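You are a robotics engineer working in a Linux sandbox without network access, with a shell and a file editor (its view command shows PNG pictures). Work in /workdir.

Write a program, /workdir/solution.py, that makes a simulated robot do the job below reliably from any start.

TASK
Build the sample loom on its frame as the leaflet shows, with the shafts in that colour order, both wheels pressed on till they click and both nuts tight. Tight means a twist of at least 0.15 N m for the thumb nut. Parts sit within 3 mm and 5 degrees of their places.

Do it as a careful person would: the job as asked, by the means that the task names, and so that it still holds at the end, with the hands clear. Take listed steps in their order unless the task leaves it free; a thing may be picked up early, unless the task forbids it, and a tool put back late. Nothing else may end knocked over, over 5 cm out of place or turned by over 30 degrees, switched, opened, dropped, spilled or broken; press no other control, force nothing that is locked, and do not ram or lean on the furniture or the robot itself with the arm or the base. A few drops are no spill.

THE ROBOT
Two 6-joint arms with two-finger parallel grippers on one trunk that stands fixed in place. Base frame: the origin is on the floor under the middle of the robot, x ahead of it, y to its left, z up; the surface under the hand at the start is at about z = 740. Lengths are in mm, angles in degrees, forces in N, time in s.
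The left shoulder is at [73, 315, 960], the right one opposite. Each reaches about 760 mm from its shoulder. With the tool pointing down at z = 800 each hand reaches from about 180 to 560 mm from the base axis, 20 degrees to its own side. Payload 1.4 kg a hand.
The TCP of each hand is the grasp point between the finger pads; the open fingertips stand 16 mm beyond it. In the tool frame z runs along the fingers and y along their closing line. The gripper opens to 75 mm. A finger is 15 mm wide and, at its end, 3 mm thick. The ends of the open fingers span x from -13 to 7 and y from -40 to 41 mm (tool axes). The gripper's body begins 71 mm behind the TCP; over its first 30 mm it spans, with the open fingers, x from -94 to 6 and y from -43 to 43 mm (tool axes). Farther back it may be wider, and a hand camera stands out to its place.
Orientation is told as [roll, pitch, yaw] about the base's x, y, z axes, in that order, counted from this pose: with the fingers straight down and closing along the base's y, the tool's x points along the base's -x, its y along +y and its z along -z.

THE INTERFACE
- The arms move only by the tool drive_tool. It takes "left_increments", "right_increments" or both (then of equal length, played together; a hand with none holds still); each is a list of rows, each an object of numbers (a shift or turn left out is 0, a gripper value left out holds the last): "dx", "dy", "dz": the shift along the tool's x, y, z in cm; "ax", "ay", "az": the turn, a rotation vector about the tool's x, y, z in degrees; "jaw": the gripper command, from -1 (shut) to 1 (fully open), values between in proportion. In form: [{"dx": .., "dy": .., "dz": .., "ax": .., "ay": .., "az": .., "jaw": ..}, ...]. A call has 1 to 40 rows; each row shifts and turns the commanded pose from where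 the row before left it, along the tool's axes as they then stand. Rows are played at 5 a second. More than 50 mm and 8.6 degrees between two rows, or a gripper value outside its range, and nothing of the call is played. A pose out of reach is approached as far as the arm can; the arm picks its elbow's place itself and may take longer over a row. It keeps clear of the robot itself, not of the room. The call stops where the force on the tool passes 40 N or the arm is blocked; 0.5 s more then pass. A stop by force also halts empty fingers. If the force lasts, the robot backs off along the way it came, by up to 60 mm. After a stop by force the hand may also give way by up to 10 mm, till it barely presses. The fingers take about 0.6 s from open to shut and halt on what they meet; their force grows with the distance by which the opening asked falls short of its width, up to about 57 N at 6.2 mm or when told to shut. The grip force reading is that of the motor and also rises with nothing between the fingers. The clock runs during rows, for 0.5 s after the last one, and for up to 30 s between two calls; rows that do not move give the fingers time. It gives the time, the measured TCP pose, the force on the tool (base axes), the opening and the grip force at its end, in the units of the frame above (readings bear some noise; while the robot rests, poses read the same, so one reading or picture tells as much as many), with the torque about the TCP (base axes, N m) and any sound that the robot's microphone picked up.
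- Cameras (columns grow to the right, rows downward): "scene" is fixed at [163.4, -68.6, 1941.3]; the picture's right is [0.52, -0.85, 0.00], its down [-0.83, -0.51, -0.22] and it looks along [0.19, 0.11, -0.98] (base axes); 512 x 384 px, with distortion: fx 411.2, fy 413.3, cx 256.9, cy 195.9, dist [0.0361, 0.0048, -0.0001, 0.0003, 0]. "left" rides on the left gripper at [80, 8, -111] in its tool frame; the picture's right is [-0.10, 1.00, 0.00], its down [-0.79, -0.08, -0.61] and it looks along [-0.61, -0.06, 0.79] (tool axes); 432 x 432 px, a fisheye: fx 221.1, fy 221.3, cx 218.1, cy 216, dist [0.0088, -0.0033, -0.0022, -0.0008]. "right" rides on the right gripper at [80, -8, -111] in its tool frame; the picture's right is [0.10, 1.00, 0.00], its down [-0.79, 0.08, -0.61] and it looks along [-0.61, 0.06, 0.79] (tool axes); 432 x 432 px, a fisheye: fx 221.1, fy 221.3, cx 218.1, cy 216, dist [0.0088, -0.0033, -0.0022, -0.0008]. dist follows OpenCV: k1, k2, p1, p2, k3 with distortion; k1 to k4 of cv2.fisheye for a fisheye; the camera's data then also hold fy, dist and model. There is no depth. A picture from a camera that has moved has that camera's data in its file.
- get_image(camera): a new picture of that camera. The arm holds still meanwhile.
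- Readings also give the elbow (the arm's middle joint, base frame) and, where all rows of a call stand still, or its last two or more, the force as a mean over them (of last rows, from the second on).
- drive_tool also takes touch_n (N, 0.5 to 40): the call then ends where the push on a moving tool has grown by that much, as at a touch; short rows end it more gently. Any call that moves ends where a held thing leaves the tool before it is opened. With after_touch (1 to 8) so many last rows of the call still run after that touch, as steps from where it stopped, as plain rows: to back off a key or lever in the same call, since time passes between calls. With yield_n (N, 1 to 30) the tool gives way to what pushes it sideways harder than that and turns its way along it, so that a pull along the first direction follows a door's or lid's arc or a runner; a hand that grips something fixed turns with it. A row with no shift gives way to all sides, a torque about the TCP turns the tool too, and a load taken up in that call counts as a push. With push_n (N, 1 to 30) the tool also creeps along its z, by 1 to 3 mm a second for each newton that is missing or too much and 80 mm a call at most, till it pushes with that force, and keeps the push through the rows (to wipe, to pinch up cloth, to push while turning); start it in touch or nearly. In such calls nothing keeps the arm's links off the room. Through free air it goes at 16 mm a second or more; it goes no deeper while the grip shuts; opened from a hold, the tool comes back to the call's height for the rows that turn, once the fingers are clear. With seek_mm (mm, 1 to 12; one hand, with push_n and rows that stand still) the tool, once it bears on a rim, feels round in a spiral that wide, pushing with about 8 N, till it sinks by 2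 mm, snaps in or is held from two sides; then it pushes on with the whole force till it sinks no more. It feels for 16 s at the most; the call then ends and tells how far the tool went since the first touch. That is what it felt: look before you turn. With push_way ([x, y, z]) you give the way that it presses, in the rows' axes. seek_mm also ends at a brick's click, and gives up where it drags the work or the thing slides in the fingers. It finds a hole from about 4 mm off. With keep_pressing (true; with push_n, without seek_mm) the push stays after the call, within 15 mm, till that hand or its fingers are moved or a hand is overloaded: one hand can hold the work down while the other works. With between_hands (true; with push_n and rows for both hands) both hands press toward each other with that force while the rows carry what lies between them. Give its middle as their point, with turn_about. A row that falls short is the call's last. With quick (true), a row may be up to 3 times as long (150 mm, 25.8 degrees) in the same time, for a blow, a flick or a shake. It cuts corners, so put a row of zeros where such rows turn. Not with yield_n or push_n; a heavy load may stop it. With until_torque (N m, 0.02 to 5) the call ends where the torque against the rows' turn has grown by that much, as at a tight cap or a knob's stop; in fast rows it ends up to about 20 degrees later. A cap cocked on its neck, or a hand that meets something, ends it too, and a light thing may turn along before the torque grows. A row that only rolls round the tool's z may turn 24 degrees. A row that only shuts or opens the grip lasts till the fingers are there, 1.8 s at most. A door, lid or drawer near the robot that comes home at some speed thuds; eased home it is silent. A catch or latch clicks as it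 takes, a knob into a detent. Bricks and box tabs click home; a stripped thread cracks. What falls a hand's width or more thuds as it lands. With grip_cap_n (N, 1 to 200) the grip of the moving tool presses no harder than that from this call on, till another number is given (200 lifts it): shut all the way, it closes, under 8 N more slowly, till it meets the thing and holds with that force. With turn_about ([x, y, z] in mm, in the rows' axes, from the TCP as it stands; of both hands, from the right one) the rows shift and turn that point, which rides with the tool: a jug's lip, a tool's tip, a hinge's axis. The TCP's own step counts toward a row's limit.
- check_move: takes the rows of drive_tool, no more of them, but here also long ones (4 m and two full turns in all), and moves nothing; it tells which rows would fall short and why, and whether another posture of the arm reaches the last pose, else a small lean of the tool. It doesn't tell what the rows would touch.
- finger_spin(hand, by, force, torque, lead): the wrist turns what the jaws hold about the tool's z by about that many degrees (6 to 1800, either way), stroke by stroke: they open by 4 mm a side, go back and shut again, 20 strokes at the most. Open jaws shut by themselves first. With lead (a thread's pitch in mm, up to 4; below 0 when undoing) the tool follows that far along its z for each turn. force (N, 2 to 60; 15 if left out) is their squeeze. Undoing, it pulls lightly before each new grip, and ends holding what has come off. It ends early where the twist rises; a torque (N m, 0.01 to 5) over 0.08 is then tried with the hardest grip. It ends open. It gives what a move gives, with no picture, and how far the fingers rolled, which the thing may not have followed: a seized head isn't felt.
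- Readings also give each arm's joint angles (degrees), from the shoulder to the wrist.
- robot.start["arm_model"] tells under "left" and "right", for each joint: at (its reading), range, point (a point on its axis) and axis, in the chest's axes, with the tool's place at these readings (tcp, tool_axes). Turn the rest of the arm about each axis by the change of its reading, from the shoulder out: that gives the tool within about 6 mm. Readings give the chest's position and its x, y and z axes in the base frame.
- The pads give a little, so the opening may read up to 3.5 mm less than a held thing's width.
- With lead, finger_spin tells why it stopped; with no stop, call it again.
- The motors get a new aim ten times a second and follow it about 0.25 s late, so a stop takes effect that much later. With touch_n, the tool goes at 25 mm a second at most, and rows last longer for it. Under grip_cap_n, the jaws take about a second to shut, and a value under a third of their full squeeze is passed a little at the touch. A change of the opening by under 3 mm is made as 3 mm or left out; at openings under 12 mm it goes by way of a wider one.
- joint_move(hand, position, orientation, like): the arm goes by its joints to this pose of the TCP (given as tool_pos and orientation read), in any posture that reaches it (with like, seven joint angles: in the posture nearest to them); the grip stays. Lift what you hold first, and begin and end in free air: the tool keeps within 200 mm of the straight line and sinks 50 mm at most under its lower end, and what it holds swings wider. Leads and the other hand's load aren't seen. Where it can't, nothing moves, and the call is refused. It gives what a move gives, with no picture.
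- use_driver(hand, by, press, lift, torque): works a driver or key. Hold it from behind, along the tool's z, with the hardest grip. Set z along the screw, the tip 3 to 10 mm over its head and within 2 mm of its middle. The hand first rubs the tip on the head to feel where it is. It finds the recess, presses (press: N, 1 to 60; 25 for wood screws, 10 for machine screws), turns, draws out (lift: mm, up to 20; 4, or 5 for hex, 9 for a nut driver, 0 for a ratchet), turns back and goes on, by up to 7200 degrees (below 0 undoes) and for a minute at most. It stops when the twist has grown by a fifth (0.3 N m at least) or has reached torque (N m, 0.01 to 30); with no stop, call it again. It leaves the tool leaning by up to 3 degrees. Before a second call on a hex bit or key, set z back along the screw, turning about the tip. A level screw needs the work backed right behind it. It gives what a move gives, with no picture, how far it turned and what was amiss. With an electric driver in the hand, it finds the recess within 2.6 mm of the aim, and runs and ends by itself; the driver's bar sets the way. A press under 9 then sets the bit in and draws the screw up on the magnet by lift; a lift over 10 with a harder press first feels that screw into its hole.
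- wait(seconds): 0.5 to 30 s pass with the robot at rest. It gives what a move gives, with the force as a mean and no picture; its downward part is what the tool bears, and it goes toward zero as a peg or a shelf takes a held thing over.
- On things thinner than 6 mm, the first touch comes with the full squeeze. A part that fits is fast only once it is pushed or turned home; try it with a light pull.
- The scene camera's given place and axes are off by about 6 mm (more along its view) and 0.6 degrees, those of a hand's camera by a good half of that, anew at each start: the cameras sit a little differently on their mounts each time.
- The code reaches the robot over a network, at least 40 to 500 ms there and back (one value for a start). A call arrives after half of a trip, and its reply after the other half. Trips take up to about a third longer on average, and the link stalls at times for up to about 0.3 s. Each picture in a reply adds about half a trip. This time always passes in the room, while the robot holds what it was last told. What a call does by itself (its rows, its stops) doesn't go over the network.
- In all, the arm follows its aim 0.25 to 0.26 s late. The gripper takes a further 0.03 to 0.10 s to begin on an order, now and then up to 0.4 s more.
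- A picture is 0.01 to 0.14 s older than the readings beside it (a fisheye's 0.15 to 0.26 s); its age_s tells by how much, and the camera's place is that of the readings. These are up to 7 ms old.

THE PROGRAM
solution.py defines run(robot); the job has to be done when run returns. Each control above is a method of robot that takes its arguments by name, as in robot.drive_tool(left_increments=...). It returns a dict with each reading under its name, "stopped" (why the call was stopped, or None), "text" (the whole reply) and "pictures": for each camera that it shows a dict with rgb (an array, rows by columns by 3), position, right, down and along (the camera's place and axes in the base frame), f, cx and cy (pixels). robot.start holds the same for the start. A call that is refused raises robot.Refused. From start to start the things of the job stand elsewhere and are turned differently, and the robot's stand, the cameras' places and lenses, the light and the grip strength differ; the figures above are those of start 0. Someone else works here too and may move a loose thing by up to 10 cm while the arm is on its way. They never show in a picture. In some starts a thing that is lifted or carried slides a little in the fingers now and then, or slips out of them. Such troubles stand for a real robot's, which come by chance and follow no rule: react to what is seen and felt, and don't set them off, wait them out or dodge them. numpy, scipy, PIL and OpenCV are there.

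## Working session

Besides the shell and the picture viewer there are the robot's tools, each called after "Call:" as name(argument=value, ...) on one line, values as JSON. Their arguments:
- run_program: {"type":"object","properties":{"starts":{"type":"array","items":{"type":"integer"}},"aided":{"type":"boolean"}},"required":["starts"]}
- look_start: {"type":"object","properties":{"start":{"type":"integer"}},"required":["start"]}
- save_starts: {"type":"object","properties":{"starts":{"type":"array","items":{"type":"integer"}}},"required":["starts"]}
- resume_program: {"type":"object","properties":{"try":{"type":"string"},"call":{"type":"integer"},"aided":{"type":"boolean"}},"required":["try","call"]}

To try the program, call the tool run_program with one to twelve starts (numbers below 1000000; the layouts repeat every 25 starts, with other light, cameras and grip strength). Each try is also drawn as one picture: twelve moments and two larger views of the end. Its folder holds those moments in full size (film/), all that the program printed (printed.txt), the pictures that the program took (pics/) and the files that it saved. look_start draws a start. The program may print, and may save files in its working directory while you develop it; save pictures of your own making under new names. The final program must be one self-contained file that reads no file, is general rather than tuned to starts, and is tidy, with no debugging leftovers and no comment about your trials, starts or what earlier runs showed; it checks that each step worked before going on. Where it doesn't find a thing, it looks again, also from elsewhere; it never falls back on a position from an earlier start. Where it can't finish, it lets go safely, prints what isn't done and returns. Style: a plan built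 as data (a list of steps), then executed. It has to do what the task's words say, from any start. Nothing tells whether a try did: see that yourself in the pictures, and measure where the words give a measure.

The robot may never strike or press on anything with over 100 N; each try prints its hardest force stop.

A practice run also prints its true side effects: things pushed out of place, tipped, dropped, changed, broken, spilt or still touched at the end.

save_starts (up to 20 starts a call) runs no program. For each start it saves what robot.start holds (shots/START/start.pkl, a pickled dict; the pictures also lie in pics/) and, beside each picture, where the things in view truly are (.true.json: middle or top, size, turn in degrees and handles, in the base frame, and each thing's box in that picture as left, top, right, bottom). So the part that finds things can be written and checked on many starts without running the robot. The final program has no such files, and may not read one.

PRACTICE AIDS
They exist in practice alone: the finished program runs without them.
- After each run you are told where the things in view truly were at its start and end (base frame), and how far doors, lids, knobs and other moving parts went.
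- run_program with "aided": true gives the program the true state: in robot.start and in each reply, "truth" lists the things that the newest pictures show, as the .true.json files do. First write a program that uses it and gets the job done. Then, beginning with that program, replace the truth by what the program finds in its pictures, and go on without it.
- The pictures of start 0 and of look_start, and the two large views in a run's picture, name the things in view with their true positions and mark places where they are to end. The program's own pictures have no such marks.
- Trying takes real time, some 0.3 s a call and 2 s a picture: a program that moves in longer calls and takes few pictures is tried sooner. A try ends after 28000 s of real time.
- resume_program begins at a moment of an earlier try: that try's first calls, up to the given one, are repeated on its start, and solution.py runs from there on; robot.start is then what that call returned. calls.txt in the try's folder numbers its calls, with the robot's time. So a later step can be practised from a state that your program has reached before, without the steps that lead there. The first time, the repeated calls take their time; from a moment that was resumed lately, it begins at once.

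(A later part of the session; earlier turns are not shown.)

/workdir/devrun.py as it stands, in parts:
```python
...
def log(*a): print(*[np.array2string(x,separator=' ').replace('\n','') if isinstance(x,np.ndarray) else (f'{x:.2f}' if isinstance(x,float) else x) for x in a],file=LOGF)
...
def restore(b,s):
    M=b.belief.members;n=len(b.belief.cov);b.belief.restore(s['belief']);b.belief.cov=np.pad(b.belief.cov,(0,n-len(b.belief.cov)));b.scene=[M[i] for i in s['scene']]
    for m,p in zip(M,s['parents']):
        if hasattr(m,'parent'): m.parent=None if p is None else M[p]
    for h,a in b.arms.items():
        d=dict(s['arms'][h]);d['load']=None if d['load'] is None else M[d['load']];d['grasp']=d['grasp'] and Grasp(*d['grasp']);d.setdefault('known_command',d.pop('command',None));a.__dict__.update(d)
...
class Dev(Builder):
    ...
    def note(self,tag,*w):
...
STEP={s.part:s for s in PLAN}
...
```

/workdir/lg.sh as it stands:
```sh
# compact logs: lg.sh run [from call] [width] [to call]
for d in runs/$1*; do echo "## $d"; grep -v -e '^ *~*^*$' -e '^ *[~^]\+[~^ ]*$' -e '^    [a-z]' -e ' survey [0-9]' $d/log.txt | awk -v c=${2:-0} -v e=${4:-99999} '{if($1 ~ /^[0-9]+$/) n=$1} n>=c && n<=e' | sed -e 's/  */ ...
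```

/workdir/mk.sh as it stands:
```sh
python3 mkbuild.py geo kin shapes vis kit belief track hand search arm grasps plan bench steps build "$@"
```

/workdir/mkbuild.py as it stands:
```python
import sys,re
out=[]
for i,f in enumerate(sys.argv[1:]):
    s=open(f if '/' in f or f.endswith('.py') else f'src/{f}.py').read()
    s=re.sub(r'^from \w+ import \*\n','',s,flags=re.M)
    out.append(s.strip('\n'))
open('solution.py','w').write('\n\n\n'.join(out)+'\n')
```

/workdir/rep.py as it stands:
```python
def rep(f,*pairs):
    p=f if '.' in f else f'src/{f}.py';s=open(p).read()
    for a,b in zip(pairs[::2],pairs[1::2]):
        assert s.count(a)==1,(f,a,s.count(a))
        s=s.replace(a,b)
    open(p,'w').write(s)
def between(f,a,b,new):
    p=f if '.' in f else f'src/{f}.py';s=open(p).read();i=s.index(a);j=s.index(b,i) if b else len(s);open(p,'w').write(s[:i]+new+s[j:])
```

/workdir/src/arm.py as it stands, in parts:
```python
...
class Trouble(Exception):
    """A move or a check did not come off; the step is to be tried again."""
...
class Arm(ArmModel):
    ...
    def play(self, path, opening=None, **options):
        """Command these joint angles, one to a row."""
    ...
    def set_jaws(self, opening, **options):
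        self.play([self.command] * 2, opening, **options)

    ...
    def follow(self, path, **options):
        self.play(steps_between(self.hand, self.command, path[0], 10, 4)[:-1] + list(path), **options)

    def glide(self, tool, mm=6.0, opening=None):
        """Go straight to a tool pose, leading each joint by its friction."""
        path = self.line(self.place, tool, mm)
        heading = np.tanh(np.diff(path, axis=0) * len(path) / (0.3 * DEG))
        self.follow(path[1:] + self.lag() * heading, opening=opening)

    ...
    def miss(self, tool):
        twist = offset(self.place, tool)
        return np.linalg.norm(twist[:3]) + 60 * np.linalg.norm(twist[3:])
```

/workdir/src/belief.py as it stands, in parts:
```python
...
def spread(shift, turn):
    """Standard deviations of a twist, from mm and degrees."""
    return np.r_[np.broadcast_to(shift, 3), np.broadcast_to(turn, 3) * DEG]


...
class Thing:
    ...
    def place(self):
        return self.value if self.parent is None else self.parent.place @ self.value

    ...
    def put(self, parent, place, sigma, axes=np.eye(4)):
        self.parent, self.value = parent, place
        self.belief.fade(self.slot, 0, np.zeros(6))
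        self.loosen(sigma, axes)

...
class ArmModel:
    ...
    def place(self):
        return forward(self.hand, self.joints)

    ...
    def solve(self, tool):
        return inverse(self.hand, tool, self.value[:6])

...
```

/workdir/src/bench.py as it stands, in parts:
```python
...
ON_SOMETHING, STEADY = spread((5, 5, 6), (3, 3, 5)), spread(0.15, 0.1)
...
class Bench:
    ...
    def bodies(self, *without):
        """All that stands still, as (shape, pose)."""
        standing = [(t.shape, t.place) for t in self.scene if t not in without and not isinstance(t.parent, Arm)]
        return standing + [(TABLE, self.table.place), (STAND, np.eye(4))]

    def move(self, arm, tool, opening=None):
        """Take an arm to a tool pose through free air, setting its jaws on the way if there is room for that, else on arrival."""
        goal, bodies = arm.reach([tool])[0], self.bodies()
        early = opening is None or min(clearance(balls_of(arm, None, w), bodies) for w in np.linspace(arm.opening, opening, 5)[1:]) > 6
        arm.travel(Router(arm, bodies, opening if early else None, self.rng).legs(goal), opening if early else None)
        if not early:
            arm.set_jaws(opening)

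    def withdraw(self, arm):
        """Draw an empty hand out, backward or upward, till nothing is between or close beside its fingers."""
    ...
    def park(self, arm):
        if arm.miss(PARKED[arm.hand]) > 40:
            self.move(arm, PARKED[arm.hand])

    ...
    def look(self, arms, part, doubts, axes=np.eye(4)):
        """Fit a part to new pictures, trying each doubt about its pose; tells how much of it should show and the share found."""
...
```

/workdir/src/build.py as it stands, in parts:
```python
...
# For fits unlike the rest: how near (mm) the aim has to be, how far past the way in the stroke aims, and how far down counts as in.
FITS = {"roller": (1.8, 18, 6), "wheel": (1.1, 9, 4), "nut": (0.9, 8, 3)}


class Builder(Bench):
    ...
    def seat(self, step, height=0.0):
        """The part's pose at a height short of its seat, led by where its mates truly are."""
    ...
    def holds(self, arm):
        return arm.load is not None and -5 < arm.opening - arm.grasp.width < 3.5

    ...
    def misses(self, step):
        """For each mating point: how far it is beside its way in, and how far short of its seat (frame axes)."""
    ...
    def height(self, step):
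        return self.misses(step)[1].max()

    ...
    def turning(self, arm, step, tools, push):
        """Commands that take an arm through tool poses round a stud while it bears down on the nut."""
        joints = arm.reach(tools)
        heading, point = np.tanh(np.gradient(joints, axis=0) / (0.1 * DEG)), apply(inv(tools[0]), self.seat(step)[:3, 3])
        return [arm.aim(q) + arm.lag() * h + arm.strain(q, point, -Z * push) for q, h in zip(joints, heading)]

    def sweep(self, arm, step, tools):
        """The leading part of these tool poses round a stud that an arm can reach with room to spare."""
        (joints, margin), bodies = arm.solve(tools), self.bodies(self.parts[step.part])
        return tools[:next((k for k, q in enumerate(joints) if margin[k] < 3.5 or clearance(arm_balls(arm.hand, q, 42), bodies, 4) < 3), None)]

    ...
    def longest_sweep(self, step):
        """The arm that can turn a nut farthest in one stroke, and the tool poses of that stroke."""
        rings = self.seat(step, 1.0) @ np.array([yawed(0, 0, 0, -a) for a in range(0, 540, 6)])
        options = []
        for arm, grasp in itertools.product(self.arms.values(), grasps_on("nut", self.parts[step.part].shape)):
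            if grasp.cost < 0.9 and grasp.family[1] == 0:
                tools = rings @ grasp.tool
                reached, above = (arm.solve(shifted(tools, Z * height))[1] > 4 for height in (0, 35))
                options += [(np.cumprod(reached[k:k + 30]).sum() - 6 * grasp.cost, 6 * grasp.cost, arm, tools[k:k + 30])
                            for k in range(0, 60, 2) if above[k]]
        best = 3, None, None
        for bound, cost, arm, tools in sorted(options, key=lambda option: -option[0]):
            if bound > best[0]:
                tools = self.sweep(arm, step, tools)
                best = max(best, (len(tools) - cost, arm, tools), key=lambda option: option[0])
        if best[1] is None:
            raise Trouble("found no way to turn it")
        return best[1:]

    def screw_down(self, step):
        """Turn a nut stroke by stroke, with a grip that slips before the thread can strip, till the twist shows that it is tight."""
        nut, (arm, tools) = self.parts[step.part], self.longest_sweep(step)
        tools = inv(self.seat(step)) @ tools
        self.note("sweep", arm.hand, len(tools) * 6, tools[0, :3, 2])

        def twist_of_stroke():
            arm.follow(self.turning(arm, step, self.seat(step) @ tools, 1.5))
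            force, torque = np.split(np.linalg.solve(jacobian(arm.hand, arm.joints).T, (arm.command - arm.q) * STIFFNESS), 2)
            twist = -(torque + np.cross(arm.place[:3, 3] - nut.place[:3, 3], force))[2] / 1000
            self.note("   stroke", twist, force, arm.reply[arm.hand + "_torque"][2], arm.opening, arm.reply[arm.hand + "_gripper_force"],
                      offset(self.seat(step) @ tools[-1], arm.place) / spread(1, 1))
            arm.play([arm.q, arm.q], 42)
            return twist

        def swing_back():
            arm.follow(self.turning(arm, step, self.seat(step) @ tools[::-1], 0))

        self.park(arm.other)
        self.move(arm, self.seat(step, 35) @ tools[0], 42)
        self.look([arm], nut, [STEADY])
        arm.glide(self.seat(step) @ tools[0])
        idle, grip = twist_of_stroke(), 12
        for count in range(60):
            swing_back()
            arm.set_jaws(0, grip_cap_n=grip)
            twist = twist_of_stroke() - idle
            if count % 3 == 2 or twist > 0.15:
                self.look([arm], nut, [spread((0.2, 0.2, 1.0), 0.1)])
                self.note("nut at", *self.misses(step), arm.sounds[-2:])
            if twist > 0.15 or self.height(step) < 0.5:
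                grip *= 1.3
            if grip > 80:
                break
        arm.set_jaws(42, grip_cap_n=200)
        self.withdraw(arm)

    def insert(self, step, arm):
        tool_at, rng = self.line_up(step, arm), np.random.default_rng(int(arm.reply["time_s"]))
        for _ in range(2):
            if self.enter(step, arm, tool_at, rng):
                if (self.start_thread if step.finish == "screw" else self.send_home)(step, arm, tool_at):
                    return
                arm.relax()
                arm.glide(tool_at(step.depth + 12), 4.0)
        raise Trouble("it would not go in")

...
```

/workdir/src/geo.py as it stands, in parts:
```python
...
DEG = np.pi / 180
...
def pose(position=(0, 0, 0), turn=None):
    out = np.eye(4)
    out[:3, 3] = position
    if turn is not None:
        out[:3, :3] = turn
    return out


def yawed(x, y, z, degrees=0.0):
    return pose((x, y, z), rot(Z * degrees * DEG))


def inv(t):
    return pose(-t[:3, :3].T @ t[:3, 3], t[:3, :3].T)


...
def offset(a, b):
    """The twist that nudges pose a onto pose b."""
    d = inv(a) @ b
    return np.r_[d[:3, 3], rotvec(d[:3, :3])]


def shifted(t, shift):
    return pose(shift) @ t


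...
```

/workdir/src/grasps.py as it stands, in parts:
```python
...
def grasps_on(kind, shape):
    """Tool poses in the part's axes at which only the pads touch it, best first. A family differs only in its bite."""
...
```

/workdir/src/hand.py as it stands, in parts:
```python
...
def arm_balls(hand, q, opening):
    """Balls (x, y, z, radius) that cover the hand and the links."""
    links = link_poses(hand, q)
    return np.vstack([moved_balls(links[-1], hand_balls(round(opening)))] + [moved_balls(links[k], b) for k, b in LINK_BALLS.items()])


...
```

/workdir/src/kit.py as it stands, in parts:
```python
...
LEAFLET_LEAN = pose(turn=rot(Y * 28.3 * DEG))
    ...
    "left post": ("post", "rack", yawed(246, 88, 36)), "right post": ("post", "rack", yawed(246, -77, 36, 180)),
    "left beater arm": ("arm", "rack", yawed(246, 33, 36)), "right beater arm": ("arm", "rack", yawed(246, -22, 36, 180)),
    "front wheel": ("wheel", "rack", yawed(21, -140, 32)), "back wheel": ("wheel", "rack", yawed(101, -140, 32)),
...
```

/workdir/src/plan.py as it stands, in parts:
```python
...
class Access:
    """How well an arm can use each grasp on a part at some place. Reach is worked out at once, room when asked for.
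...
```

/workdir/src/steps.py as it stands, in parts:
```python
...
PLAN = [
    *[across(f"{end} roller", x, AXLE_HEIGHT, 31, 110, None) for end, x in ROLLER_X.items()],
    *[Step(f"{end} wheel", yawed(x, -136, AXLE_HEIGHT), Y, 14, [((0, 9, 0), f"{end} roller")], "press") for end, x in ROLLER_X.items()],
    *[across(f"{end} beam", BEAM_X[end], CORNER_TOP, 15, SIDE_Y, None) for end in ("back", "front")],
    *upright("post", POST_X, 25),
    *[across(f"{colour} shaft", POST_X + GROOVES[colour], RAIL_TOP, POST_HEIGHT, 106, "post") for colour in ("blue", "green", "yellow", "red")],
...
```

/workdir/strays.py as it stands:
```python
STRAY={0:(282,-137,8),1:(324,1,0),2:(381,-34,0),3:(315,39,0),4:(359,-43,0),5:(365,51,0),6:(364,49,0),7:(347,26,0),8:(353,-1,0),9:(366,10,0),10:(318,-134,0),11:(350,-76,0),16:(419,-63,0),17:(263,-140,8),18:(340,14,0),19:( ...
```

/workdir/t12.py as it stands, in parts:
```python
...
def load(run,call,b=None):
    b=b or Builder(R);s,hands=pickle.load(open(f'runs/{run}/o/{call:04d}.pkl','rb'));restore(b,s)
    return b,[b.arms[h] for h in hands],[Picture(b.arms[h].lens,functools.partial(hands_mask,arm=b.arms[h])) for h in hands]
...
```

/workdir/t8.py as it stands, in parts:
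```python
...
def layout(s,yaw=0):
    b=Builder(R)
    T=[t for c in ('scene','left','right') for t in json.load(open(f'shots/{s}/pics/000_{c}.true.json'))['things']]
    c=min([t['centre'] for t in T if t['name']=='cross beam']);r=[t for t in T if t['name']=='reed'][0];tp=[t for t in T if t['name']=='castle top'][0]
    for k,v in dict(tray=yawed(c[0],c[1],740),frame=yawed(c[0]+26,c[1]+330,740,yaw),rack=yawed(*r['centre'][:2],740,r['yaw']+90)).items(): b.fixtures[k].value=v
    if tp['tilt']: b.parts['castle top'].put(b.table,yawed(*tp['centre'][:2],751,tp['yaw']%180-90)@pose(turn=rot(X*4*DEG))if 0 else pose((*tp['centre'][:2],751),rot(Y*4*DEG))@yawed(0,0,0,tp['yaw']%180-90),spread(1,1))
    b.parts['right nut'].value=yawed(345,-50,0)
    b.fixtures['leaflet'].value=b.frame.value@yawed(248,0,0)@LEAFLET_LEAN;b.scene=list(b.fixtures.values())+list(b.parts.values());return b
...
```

Call:
resume_program(try="030_start250", call=286)

```text
start 250: the program ran to its end; ended at 772 s after 54 calls; force stops 0; side effects: sl heald blue on the floor; picture: runs/031_start250/film.png
truly, at the start (base frame, mm): heddle shaft middle [336.0, 327.0, 846.0], turned -90.0 degrees; heddle shaft middle [378.0, 327.0, 846.0], turned -90.0 degrees; heddle shaft middle [420.0, 327.0, 846.0], turned -90.0 degrees; heddle shaft middle [462.0, 327.0, 846.0], turned -90.0 degrees; reed middle [294.0, 327.0, 798.0], turned -90.0 degrees; castle post middle [540.0, 415.0, 848.0], turned -90.0 degrees; beater arm middle [540.0, 360.0, 818.0], turned -90.0 degrees; castle post middle [540.0, 250.0, 848.0], turned 90.0 degrees; apron roller middle [291.0, -337.0, 767.0], turned 180.0 degrees; cross beam middle [406.0, -330.0, 757.0], turned -90.0 degrees; apron roller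 middle [351.0, -337.0, 767.0], turned 180.0 degrees; cross beam middle [458.0, -330.0, 757.0], turned -90.0 degrees; beater cap middle [511.0, -330.0, 765.0], turned -90.0 degrees; castle top middle [584.0, -330.0, 764.0], turned -90.0 degrees; ratchet wheel middle [315.0, 187.0, 772.0], turned 0.0 degrees; thumb nut middle [477.0, 187.0, 756.0], turned -90.0 degrees
truly, at the end (base frame, mm): heddle shaft middle [336.0, 327.0, 846.0], turned -90.0 degrees; heddle shaft middle [378.0, 327.0, 846.0], turned -90.0 degrees; heddle shaft middle [420.0, 327.0, 846.0], turned -90.0 degrees; heddle shaft middle [135.0, 1410.0, 6.0], turned -40.0 degrees; reed middle [294.0, 327.0, 798.0], turned -90.0 degrees; castle post middle [450.0, 113.0, 887.0], turned -90.0 degrees; castle post middle [450.0, -113.0, 887.0], turned 90.0 degrees; beater arm middle [540.0, 305.0, 818.0], turned 90.0 degrees; apron roller middle [291.0, -336.0, 767.0], turned 180.0 degrees; cross beam middle [406.0, -330.0, 757.0], turned -90.0 degrees; apron roller middle [351.0, -336.0, 767.0], turned 180.0 degrees; cross beam middle [458.0, -330.0, 757.0], turned -90.0 degrees; beater cap middle [511.0, -330.0, 765.0], turned -90.0 degrees; castle top middle [449.0, 0.0, 966.0], turned -90.0 degrees; ratchet wheel middle [315.0, 187.0, 772.0], turned 0.0 degrees; thumb nut middle [450.0, 113.0, 980.0], turned -14.0 degrees
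```

```bash
cd /workdir; sh lg.sh 031 0 150 | grep -v ' look ' | cut -c1-130
```

```text
## runs/031_start250
-1 mid T [0 3 3] F [0.2 -1.4 0 ] Tz 0.04 lag [-1.9 3.9 -8 14.9 -3.3 -12.4] 40.90 0.10 [-0.7 0 0 0 2.9 4.9]
-1 end T [0 -3 2] F [-3.5 -0.5 0.1] Tz 0.05 lag [-2.8 22.3 -33.8 22 -1.4 -11.3] 40.90 0.10 [-0.7 0 0 0 0.6 4.9]
nut at [[-0.1 0.8 0 ]] [2.6] [438.5 3.2] 0.28
0 mid T [1 7 8] F [2.4 -0.6 2.7] Tz 0.08 lag [-3.9 7.3 -6.2 14.8 -9.3 -11.8] 26.80 16.30
0 end T [2 5 1] F [-1.8 0.7 0.6] Tz 0.02 lag [-1.4 27.5 -36.7 34 0.3 -12.9] 26.60 15.90
1 mid T [-2 -5 6] F [1.2 0.4 3.1] Tz 0.05 lag [-3.3 3.8 -4.1 9.8 -9.7 -11.6] 27.30 14.90
1 end T [0 4 4] F [-1.6 0.3 -0.4] Tz 0.05 lag [0.4 20.1 -28.3 27.3 -0.9 -10.4] 27.30 15.10
2 mid T [2 -4 2] F [-1.7 0.8 1.2] Tz 0.02 lag [-2.5 8.2 -11 13.5 -10.2 -11.7] 27.30 16.10
2 end T [5 7 3] F [0.7 0.4 1.5] Tz 0.02 lag [-0.2 25.1 -36.9 35 -4.1 -11.9] 27.30 15.50
nut at [[-0.4 0.6 0 ]] [2.3] [438.5 3.2] 0.28
3 mid T [5 -10 7] F [-0.7 1 3.8] Tz 0.06 lag [-3 9.9 -9.9 9.7 -10.7 -11.5] 26.60 12.70
3 end T [5 1 7] F [0.7 0.5 0.5] Tz 0.06 lag [0.7 27.1 -36.7 34 -2.7 -11.8] 26.60 13.50
4 mid T [2 -9 7] F [0.2 0.1 3 ] Tz 0.07 lag [-2.6 5.9 -5.9 9.1 -9 -11.3] 27.50 14.50
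4 end T [0 6 5] F [-2 1.3 1.8] Tz 0.07 lag [-0.3 29.4 -42.7 37.9 -0.6 -10.1] 27.50 14.20
5 mid T [6 -3 6] F [1 0.2 3.8] Tz 0.05 lag [-2.2 10.1 -14.4 15.4 -8.4 -10.6] 27.10 13.90
5 end T [3 2 6] F [-1.9 0.7 1 ] Tz 0.08 lag [-0.5 29.8 -44.7 40.4 -4.7 -14.1] 27.10 13.60
nut at [[-0.3 0.5 0 ]] [1.1] [438.5 3.2] 0.28
6 mid T [8 5 1] F [1.1 -0.7 3 ] Tz 0.01 lag [-2.7 12.1 -17.7 19.7 -9.2 -11.8] 27.10 15.40
6 end T [0 4 16] F [0.2 -0.7 0 ] Tz 0.16 lag [-1.4 25.7 -39.8 40.2 -1.6 -20.1] 27.30 11.20
7 mid T [3 -4 6] F [0.9 -0.4 -0.4] Tz 0.06 lag [-4.6 7.2 -15 31.9 -15.5 -18.6] 27.10 8.90
7 end T [4 4 2] F [0.2 1.2 1.1] Tz 0.02 lag [4.7 29.5 -42.8 32.8 -20.8 -10.4] 23.80 8.60
8 mid T [0 -4 15] F [-0.2 0.1 3.7] Tz 0.15 lag [-2.7 13 -14.1 -0.9 -11 -21.3] 24.90 7.80
 >> stopped drive_tool stopped in row 9 (left hand): the held thing left the tool; the commanded pose is now the measured one
Traceback (most recent call last):
<run_path>.Trouble: the left arm was stopped: stopped in row 9 (left hand): the held thing left the tool; the commanded pose is no
```

```bash
cd /workdir; cat > /tmp/e.py <<'E'
from rep import *
between('build','    def screw_down(','    def insert(','''    def screw_down(self, step):
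        """Turn a nut stroke by stroke till it resists, then tighten it with a grip that slips before the thread could strip."""
        nut, (arm, tools) = self.parts[step.part], self.longest_sweep(step)
        tools = inv(self.seat(step)) @ tools
        short = tools[max(len(tools) // 2 - 3, 0):][:4]
        self.note("sweep", arm.hand, len(tools) * SWEEP_STEP, tools[0, :3, 2])

        def stroke(way, grip, **options):
            """Swing back with open jaws and turn along a way; gives the twist (N m) at its end, or None after a stop."""
            at = np.argmin([arm.miss(self.seat(step) @ tool) for tool in tools])
            start = np.argmin([np.abs(tool - way[0]).sum() for tool in tools])
            back = tools[np.linspace(at, start, abs(at - start) + 2).round().astype(int)]
            arm.follow(self.turning(arm, step, self.seat(step) @ back, 0))
            if grip:
                arm.set_jaws(0, grip_cap_n=grip)
            twist, width = None, arm.opening
            with contextlib.suppress(Trouble):
                path = self.turning(arm, step, self.seat(step) @ way, 1.5)
                arm.follow(path + path[-1:] * 4 * (way is short), **options)
                lever = (arm.place[:3, 3] - nut.place[:3, 3]) / 1000
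                twist = arm.reply[arm.hand + "_torque"][2] + np.cross(lever, arm.reply[arm.hand + "_wrist_force"])[2]
            self.note("   stroke", len(way), grip, twist, width, arm.opening, arm.reply[arm.hand + "_gripper_force"], (arm.command - arm.q) / DEG * 10,
                      offset(self.seat(step) @ way[-1], arm.place) / spread(1, 1))
            arm.play([arm.q, arm.q], NUT_ROOM, grip_cap_n=200)
            if grip and abs(width - 27) > 3.5:
                raise Trouble("the jaws missed it")
            return twist

        self.park(arm.other)
        self.move(arm, self.seat(step, 35) @ tools[0], NUT_ROOM)
        self.look([arm], nut, [STEADY])
        arm.glide(self.seat(step) @ tools[0])
        idle = stroke(short, 0) or 0.0
        for count in range(45):
            twist = stroke(tools, 20, until_torque=0.15)
            resists = twist is None or twist > idle + 0.1
            if resists or count % 4 == 3:
                self.look([arm], nut, [spread((0.2, 0.2, 1.0), 0.1)])
                self.note("nut at", *self.misses(step), arm.sounds[-2:])
            if (resists or self.height(step) < 0.5) and self.height(step) < 2.5 and (stroke(short, 36) or 0.0) > idle + TIGHT:
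                for grip in (36, 200, 200):
                    stroke(short, grip)
                return self.withdraw(arm)
        raise Trouble("it did not get tight")

''')
rep('build','range(0, 540, 6)','range(0, 540, SWEEP_STEP)','tools[k:k + 30])','tools[k:k + 22])','reached[k:k + 30]','reached[k:k + 22]','for k in range(0, 60, 2) if above[k]]','for k in range(360 // SWEEP_STEP) if above[k]]',
 '6 * grasp.cost, 6 * grasp.cost','5 * grasp.cost, 5 * grasp.cost','arm_balls(arm.hand, q, 42)','arm_balls(arm.hand, q, NUT_ROOM)',
 '(arm.solve(shifted(tools, Z * height))[1] > 4 for','(arm.solve(shifted(tools, Z * height))[1] > 6 for','margin[k] < 3.5 or','margin[k] < 5 or',
 '''"nut": (0.9, 8, 3)}
''','''"nut": (0.9, 8, 3)}
SWEEP_STEP, NUT_ROOM, TIGHT = 8, 42, 0.2
''')
E
PYTHONPATH=. python3 /tmp/e.py; cat > d9.py <<'E'
def run(robot):
    b=Dev(robot)
    try:
        restore(b,pickle.load(open('/workdir/runs/030_start250/o/0286.pkl','rb'))[0]);b.R.n=286
        b.withdraw(b.arms['left']);b.screw_down(STEP['left nut'])
    except Exception:
        log(traceback.format_exc())
E
sh mk.sh devrun.py d9.py
```

```text
(no output)
```

Call:
resume_program(try="030_start250", call=286)

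```text
start 250: the program ran to its end; ended at 898 s after 112 calls; force stops 0; side effects: sl heald blue on the floor; picture: runs/032_start250/film.png
truly, at the start (base frame, mm): heddle shaft middle [336.0, 327.0, 846.0], turned -90.0 degrees; heddle shaft middle [378.0, 327.0, 846.0], turned -90.0 degrees; heddle shaft middle [420.0, 327.0, 846.0], turned -90.0 degrees; heddle shaft middle [462.0, 327.0, 846.0], turned -90.0 degrees; reed middle [294.0, 327.0, 798.0], turned -90.0 degrees; castle post middle [540.0, 415.0, 848.0], turned -90.0 degrees; beater arm middle [540.0, 360.0, 818.0], turned -90.0 degrees; castle post middle [540.0, 250.0, 848.0], turned 90.0 degrees; apron roller middle [291.0, -337.0, 767.0], turned 180.0 degrees; cross beam middle [406.0, -330.0, 757.0], turned -90.0 degrees; apron roller middle [351.0, -337.0, 767.0], turned 180.0 degrees; cross beam middle [458.0, -330.0, 757.0], turned -90.0 degrees; beater cap middle [511.0, -330.0, 765.0], turned -90.0 degrees; castle top middle [584.0, -330.0, 764.0], turned -90.0 degrees; ratchet wheel middle [315.0, 187.0, 772.0], turned 0.0 degrees; thumb nut middle [477.0, 187.0, 756.0], turned -90.0 degrees
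truly, at the end (base frame, mm): heddle shaft middle [336.0, 327.0, 846.0], turned -90.0 degrees; heddle shaft middle [378.0, 327.0, 846.0], turned -90.0 degrees; heddle shaft middle [420.0, 327.0, 846.0], turned -90.0 degrees; heddle shaft middle [135.0, 1410.0, 6.0], turned -40.0 degrees; reed middle [294.0, 327.0, 798.0], turned -90.0 degrees; castle post middle [450.0, 113.0, 887.0], turned -91.0 degrees; castle post middle [450.0, -113.0, 887.0], turned 90.0 degrees; beater arm middle [540.0, 305.0, 818.0], turned 90.0 degrees; apron roller middle [291.0, -336.0, 767.0], turned 180.0 degrees; cross beam middle [406.0, -330.0, 757.0], turned -90.0 degrees; apron roller middle [351.0, -336.0, 767.0], turned 180.0 degrees; cross beam middle [458.0, -330.0, 757.0], turned -90.0 degrees; beater cap middle [511.0, -330.0, 765.0], turned -90.0 degrees; castle top middle [450.0, -1.0, 966.0], turned -89.0 degrees; ratchet wheel middle [315.0, 187.0, 772.0], turned 0.0 degrees; thumb nut middle [450.0, 113.0, 980.0], turned -42.0 degrees
```

```bash
cd /workdir; sh lg.sh 032 0 150 | grep -v ' look ' | cut -c1-130
```

```text
## runs/032_start250
 287 618s sweep left 144 [0.5 0.4 -0.8]
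 296 635s stroke 4 0 0.07 41.80 41.80 0.10 [-4.9 6.2 -7 18.8 -5.1 -10.8] [4.9 -2.2 3.5 -0 0.9 -0.6]
 300 647s stroke 18 20 0.01 26.60 26.60 17.30 [0.3 26.1 -30.2 30 1.7 -13.1] [2 -1.4 0.2 -0.9 0.1 -0.4]
 304 660s stroke 18 20 0.07 27.50 27.50 16.80 [-0.7 23.1 -31 33.2 -1.1 -16.3] [3.7 -0.6 2.3 -0.9 0.4 -0.7]
 308 672s stroke 18 20 0.06 26.60 26.60 16.70 [-1.1 21.5 -27 28.3 -0.3 -11.8] [2.8 -0.8 2.1 -0.6 0.3 -0.4]
 312 686s stroke 18 20 0.04 27.30 27.30 17.40 [-2 23.5 -30.7 32.9 0.7 -13.1] [2.2 -0.8 2.8 -0.8 0.2 -0.3]
 315 688s nut at [[-0.3 -0.5 0 ]] [1.7] []
 318 700s stroke 18 20 0.09 26.80 26.80 16.40 [-0.1 21.9 -26.8 29.9 3.9 -12.9] [1.9 -0.3 1.7 -0.8 -0.1 -0.4]
 322 713s stroke 18 20 0.09 27.30 27.30 17.20 [0.7 22.7 -31.8 33.3 2.9 -13.9] [3.7 -0.5 2.5 -0.8 -0 -0.6]
 326 727s stroke 18 20 0.23 26.80 26.80 17.40 [-2.4 23 -33.1 39.9 9.2 -20.2] [0.1 0 4.8 -0.9 -0.7 -0.7]
 329 729s nut at [[-0.1 -0.4 0 ]] [1] []
 332 738s stroke 4 36 0.15 26.80 26.40 30.30 [-2.8 11.4 -11.8 28.1 -12.3 -16.8] [2.8 0.4 2.4 -1 0 -1.2]
 336 750s stroke 18 20 0.26 27.10 26.60 16.50 [1.3 19.8 -23.7 27.9 4.3 -18.2] [2.6 0 1.2 -0.8 -0.1 -1.1]
 339 753s nut at [[0 -0.4 0 ]] [0.6] []
 342 761s stroke 4 36 0.20 26.40 26.80 33.70 [-2.5 10 -13.5 32.3 -13.3 -20.6] [2.8 0.7 3.8 -1.1 -0.1 -1.6]
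 346 773s stroke 18 20 0.13 27.10 26.80 16.60 [-2.2 21.4 -30.2 35.8 7 -16.1] [0.8 0 4.4 -0.7 -0.4 -0.5]
 350 788s stroke 18 20 0.15 27.10 26.80 17.00 [-3.2 21.5 -31 36.8 3.5 -18.9] [1.4 -0.1 4.8 -0.8 -0.1 -0.6]
 354 803s stroke 18 20 0.12 27.10 26.80 17.50 [-2.5 21.7 -32.4 38 4.1 -20.3] [1.9 -0.1 4.9 -0.8 -0.2 -0.8]
 358 818s stroke 18 20 0.12 27.10 27.10 19.10 [-0.3 25.4 -35.6 37 -4.9 -21 ] [5.2 -0.8 2.2 -1.1 0.7 -1.1]
 361 820s nut at [[-0.1 -0.3 0 ]] [-0.4] []
 364 828s stroke 4 36 0.17 26.60 26.80 34.00 [-3.5 13.8 -13.5 16.5 -17.3 -21.6] [7.9 0.2 0.4 -1.3 1.1 -1.7]
 368 841s stroke 18 20 0.18 26.80 27.10 18.20 [-1.5 19 -28.1 34.2 7.3 -19 ] [1.6 0.2 4.7 -0.6 -0.4 -0.9]
 371 844s nut at [[-0.1 -0.2 0 ]] [-0.5] []
 374 852s stroke 4 36 0.15 26.80 26.80 34.70 [-2.3 16.2 -17.7 21.8 -14 -19.8] [7.7 0.2 0.4 -1.1 0.8 -1.6]
 378 863s stroke 18 20 0.17 26.80 27.50 19.90 [-0.3 27.2 -38.8 43.1 -0.7 -26.1] [3.9 -0.2 2.6 -1.3 0.2 -1.3]
 381 866s nut at [[-0 -0.2 0 ]] [-0.5] []
 384 874s stroke 4 36 0.29 26.80 27.10 34.00 [-2.8 10.5 -14 30.4 -15.5 -24.7] [4 0.5 3.6 -1.2 0.1 -2 ]
 388 881s stroke 4 36 0.23 26.80 27.10 33.40 [-2.4 13.4 -13.7 18.4 -14.9 -23.4] [7.4 0.3 0.9 -1.2 1 -2 ]
 392 888s stroke 4 200 0.66 26.60 26.20 56.60 [-1.9 13.4 -15.1 25.3 -20.7 -39.7] [5.7 1.2 1.7 -1.8 0.5 -3.6]
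 396 895s stroke 4 200 0.48 26.80 26.20 56.90 [-2.4 10.5 -14.8 31.5 -18.3 -34.7] [4.1 1 3.8 -1.6 0.1 -3.1]
```

```bash
cd /workdir; cat strays.py | head -40; cat t14.py; time python3 t14.py "range(25)" 2>&1 | cut -c1-200
```

```text
STRAY={0:(282,-137,8),1:(324,1,0),2:(381,-34,0),3:(315,39,0),4:(359,-43,0),5:(365,51,0),6:(364,49,0),7:(347,26,0),8:(353,-1,0),9:(366,10,0),10:(318,-134,0),11:(350,-76,0),16:(419,-63,0),17:(263,-140,8),18:(340,14,0),19:(334,-129,0),20:(353,46,0),21:(330,-154,0),22:(366,-93,0),24:(327,-3,0)}
import sys; sys.path.insert(0,'/workdir')
from t8 import *
from strays import STRAY
import build
build.relay=lambda *a:[]
for s in eval(sys.argv[1]):
    b=layout(s);b.fixtures['leaflet'].value=b.frame.value@yawed(248,-40,0)@LEAFLET_LEAN
    for st in PLAN[:13]: b.parts[st.part].put(b.frame,st.seat,spread(1,1))
    out=[]
    for st,p in ((PLAN[14],(183,-140,8)),(PLAN[13],STRAY.get(s))):
        if p is None: continue
        b.parts['left nut'].value=b.parts['right nut'].value=pose((0,0,-100));nut=b.parts[st.part];nut.value=pose(p);t=time.time()
        try: h,=b.chain(st);out.append(f'{h.arm.hand[0]} c={h.cost:4.1f} {h.grasp.family[0]*12},{h.grasp.family[1]} {time.time()-t:.0f}s')
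        except Trouble as e:
            G=grasps_on('nut',nut.shape)
            f=lambda A:A.arm.hand[0]+str(sorted({h.grasp.family[0]*12 for h in A.holds(1)}))
            out.append('NONE pick '+' '.join(f(Access(a,'nut',nut.place,G,picking_stops,b.bodies(nut))) for a in b.arms.values())+' place '+' '.join(f(b.access(a,st,G)) for a in b.arms.values()))
    print(s,b.frame.place[:2,3],' | '.join(out),flush=True)
0 [432.   0.] l c= 6.0 48,0 6s | l c= 3.8 36,0 1s
1 [482. -50.] r c= 5.5 48,0 1s | NONE pick l[] r[] place l[-60, -48, -36, -24, -12, 0, 12, 24, 36, 48, 60] r[-48, -36, 24, 36, 48, 60]
2 [ 482. -100.] r c= 8.5 48,-11 8s | l c=15.0 36,-11 2s
3 [ 430. -115.] r c= 4.7 36,0 1s | l c= 8.9 36,-11 5s
4 [ 382. -100.] r c= 4.2 24,0 2s | l c= 3.9 24,0 2s
5 [ 432. -100.] r c= 4.7 36,0 2s | l c= 4.6 36,0 1s
6 [432. -50.] r c= 5.2 48,0 2s | l c= 4.3 36,0 1s
7 [ 432. -150.] r c= 4.4 24,0 1s | l c= 4.9 36,0 1s
8 [432. -50.] r c= 5.1 48,0 1s | l c= 4.3 36,0 1s
9 [ 432. -150.] r c= 4.5 24,0 1s | l c= 5.6 48,0 1s
10 [382.   0.] l c= 5.3 48,0 2s | l c= 3.2 24,0 2s
11 [ 482. -150.] r c= 4.8 36,0 1s | l c=11.6 36,11 2s
12 [ 432. -200.] r c= 3.9 36,0 1s
13 [ 478. -139.] r c= 7.8 36,-11 8s
14 [482. -50.] r c= 5.6 48,0 1s
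15 [ 482. -150.] r c= 4.8 36,0 1s
16 [ 432. -150.] r c= 4.4 24,0 1s | l c= 9.4 48,11 2s
17 [ 479. -107.] r c= 5.4 48,0 1s | l c= 5.5 36,0 3s
18 [ 382. -100.] r c= 4.2 24,0 2s | l c= 3.9 24,0 1s
19 [382. -50.] r c= 4.7 24,0 1s | l c= 3.6 24,0 3s
20 [ 432. -100.] r c= 4.7 36,0 2s | l c= 4.6 36,0 1s
21 [ 432. -150.] r c= 4.4 24,0 1s | l c= 6.3 36,0 5s
22 [432.   0.] l c= 6.0 48,0 6s | l c= 3.9 36,0 0s
23 [ 482. -100.] r c= 5.3 36,0 1s
24 [ 382. -150.] r c= 5.8 36,0 5s | l c= 7.5 36,-11 7s
real	1m54.324s
user	1m53.894s
sys	0m0.527s
```

```bash
cd /workdir; cat > /tmp/a.py <<'E'
import sys; sys.path.insert(0,'/workdir')
from t8 import *
from strays import STRAY
print([(s,layout(s).fixtures['rack'].place[:2,3].round().tolist()) for s in (12,13,14,15,23)])
for s in (1,2,11,16,3):
    b=layout(s);b.fixtures['leaflet'].value=b.frame.value@yawed(248,-40,0)@LEAFLET_LEAN;rack=b.fixtures['rack']
    for st in PLAN[:13]: b.parts[st.part].put(b.frame,st.seat,spread(1,1))
    nut=b.parts['left nut'];b.parts['right nut'].value=pose((0,0,-100));nut.put(b.table,rack.place@pose(STRAY[s]),spread(1,1));G=grasps_on('nut',nut.shape)
    def f(*wo): 
        H=[h for a in b.arms.values() for h in Access(a,'nut',nut.place,G,picking_stops,b.bodies(nut,*wo)).holds(3)]
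        return f'{len(H)}/{min([h.cost for h in H]+[99]):.1f}'
    print(s,rack.place[:2,3],nut.place[:3,3],'all',f(),'no arms',f(b.parts['left beater arm'],b.parts['right beater arm']),'no rack',f(rack),'none',f(*b.scene),end=' ');v=rack.value
    for d in ((-20,0),(-40,0),(0,40),(0,-40),(-28,-28)): rack.value=v@pose((*d,0));print(d,f(),end=' ')
    print()
E
python3 /tmp/a.py
```

```text
[(12, [283.0, 128.0]), (13, [343.0, 180.0]), (14, [328.0, 274.0]), (15, [329.0, 184.0]), (23, [339.0, 220.0])]
1 [355. 294.] [678.6 278.  740. ] all 0/99.0 no arms 15/2.9 no rack 0/99.0 none 38/2.9 (-20, 0) 10/4.2 (-40, 0) 23/4.4 (0, 40) 2/16.0 (0, -40) 1/16.8 (-28, -28) 18/3.7 
2 [333. 222.] [712.6 174.7 740. ] all 4/12.1 no arms 5/10.0 no rack 9/4.3 none 10/3.5 (-20, 0) 5/11.7 (-40, 0) 7/7.6 (0, 40) 5/7.1 (0, -40) 5/10.2 (-28, -28) 4/10.3 
11 [342. 174.] [690.6  91.9 740. ] all 7/8.5 no arms 8/8.4 no rack 13/3.8 none 16/3.5 (-20, 0) 9/9.8 (-40, 0) 13/8.5 (0, 40) 7/6.7 (0, -40) 2/17.8 (-28, -28) 8/10.2 
16 [282. 192.] [697.1 107.2 740. ] all 13/7.5 no arms 14/7.5 no rack 16/4.2 none 16/3.5 (-20, 0) 16/4.8 (-40, 0) 16/3.6 (0, 40) 15/6.3 (0, -40) 12/7.5 (-28, -28) 16/3.8 
3 [284. 240.] [599.6 273.5 740. ] all 10/5.3 no arms 22/2.1 no rack 34/3.3 none 50/1.9 (-20, 0) 38/2.0 (-40, 0) 48/2.0 (0, 40) 7/7.1 (0, -40) 17/2.2 (-28, -28) 50/1.9 
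```

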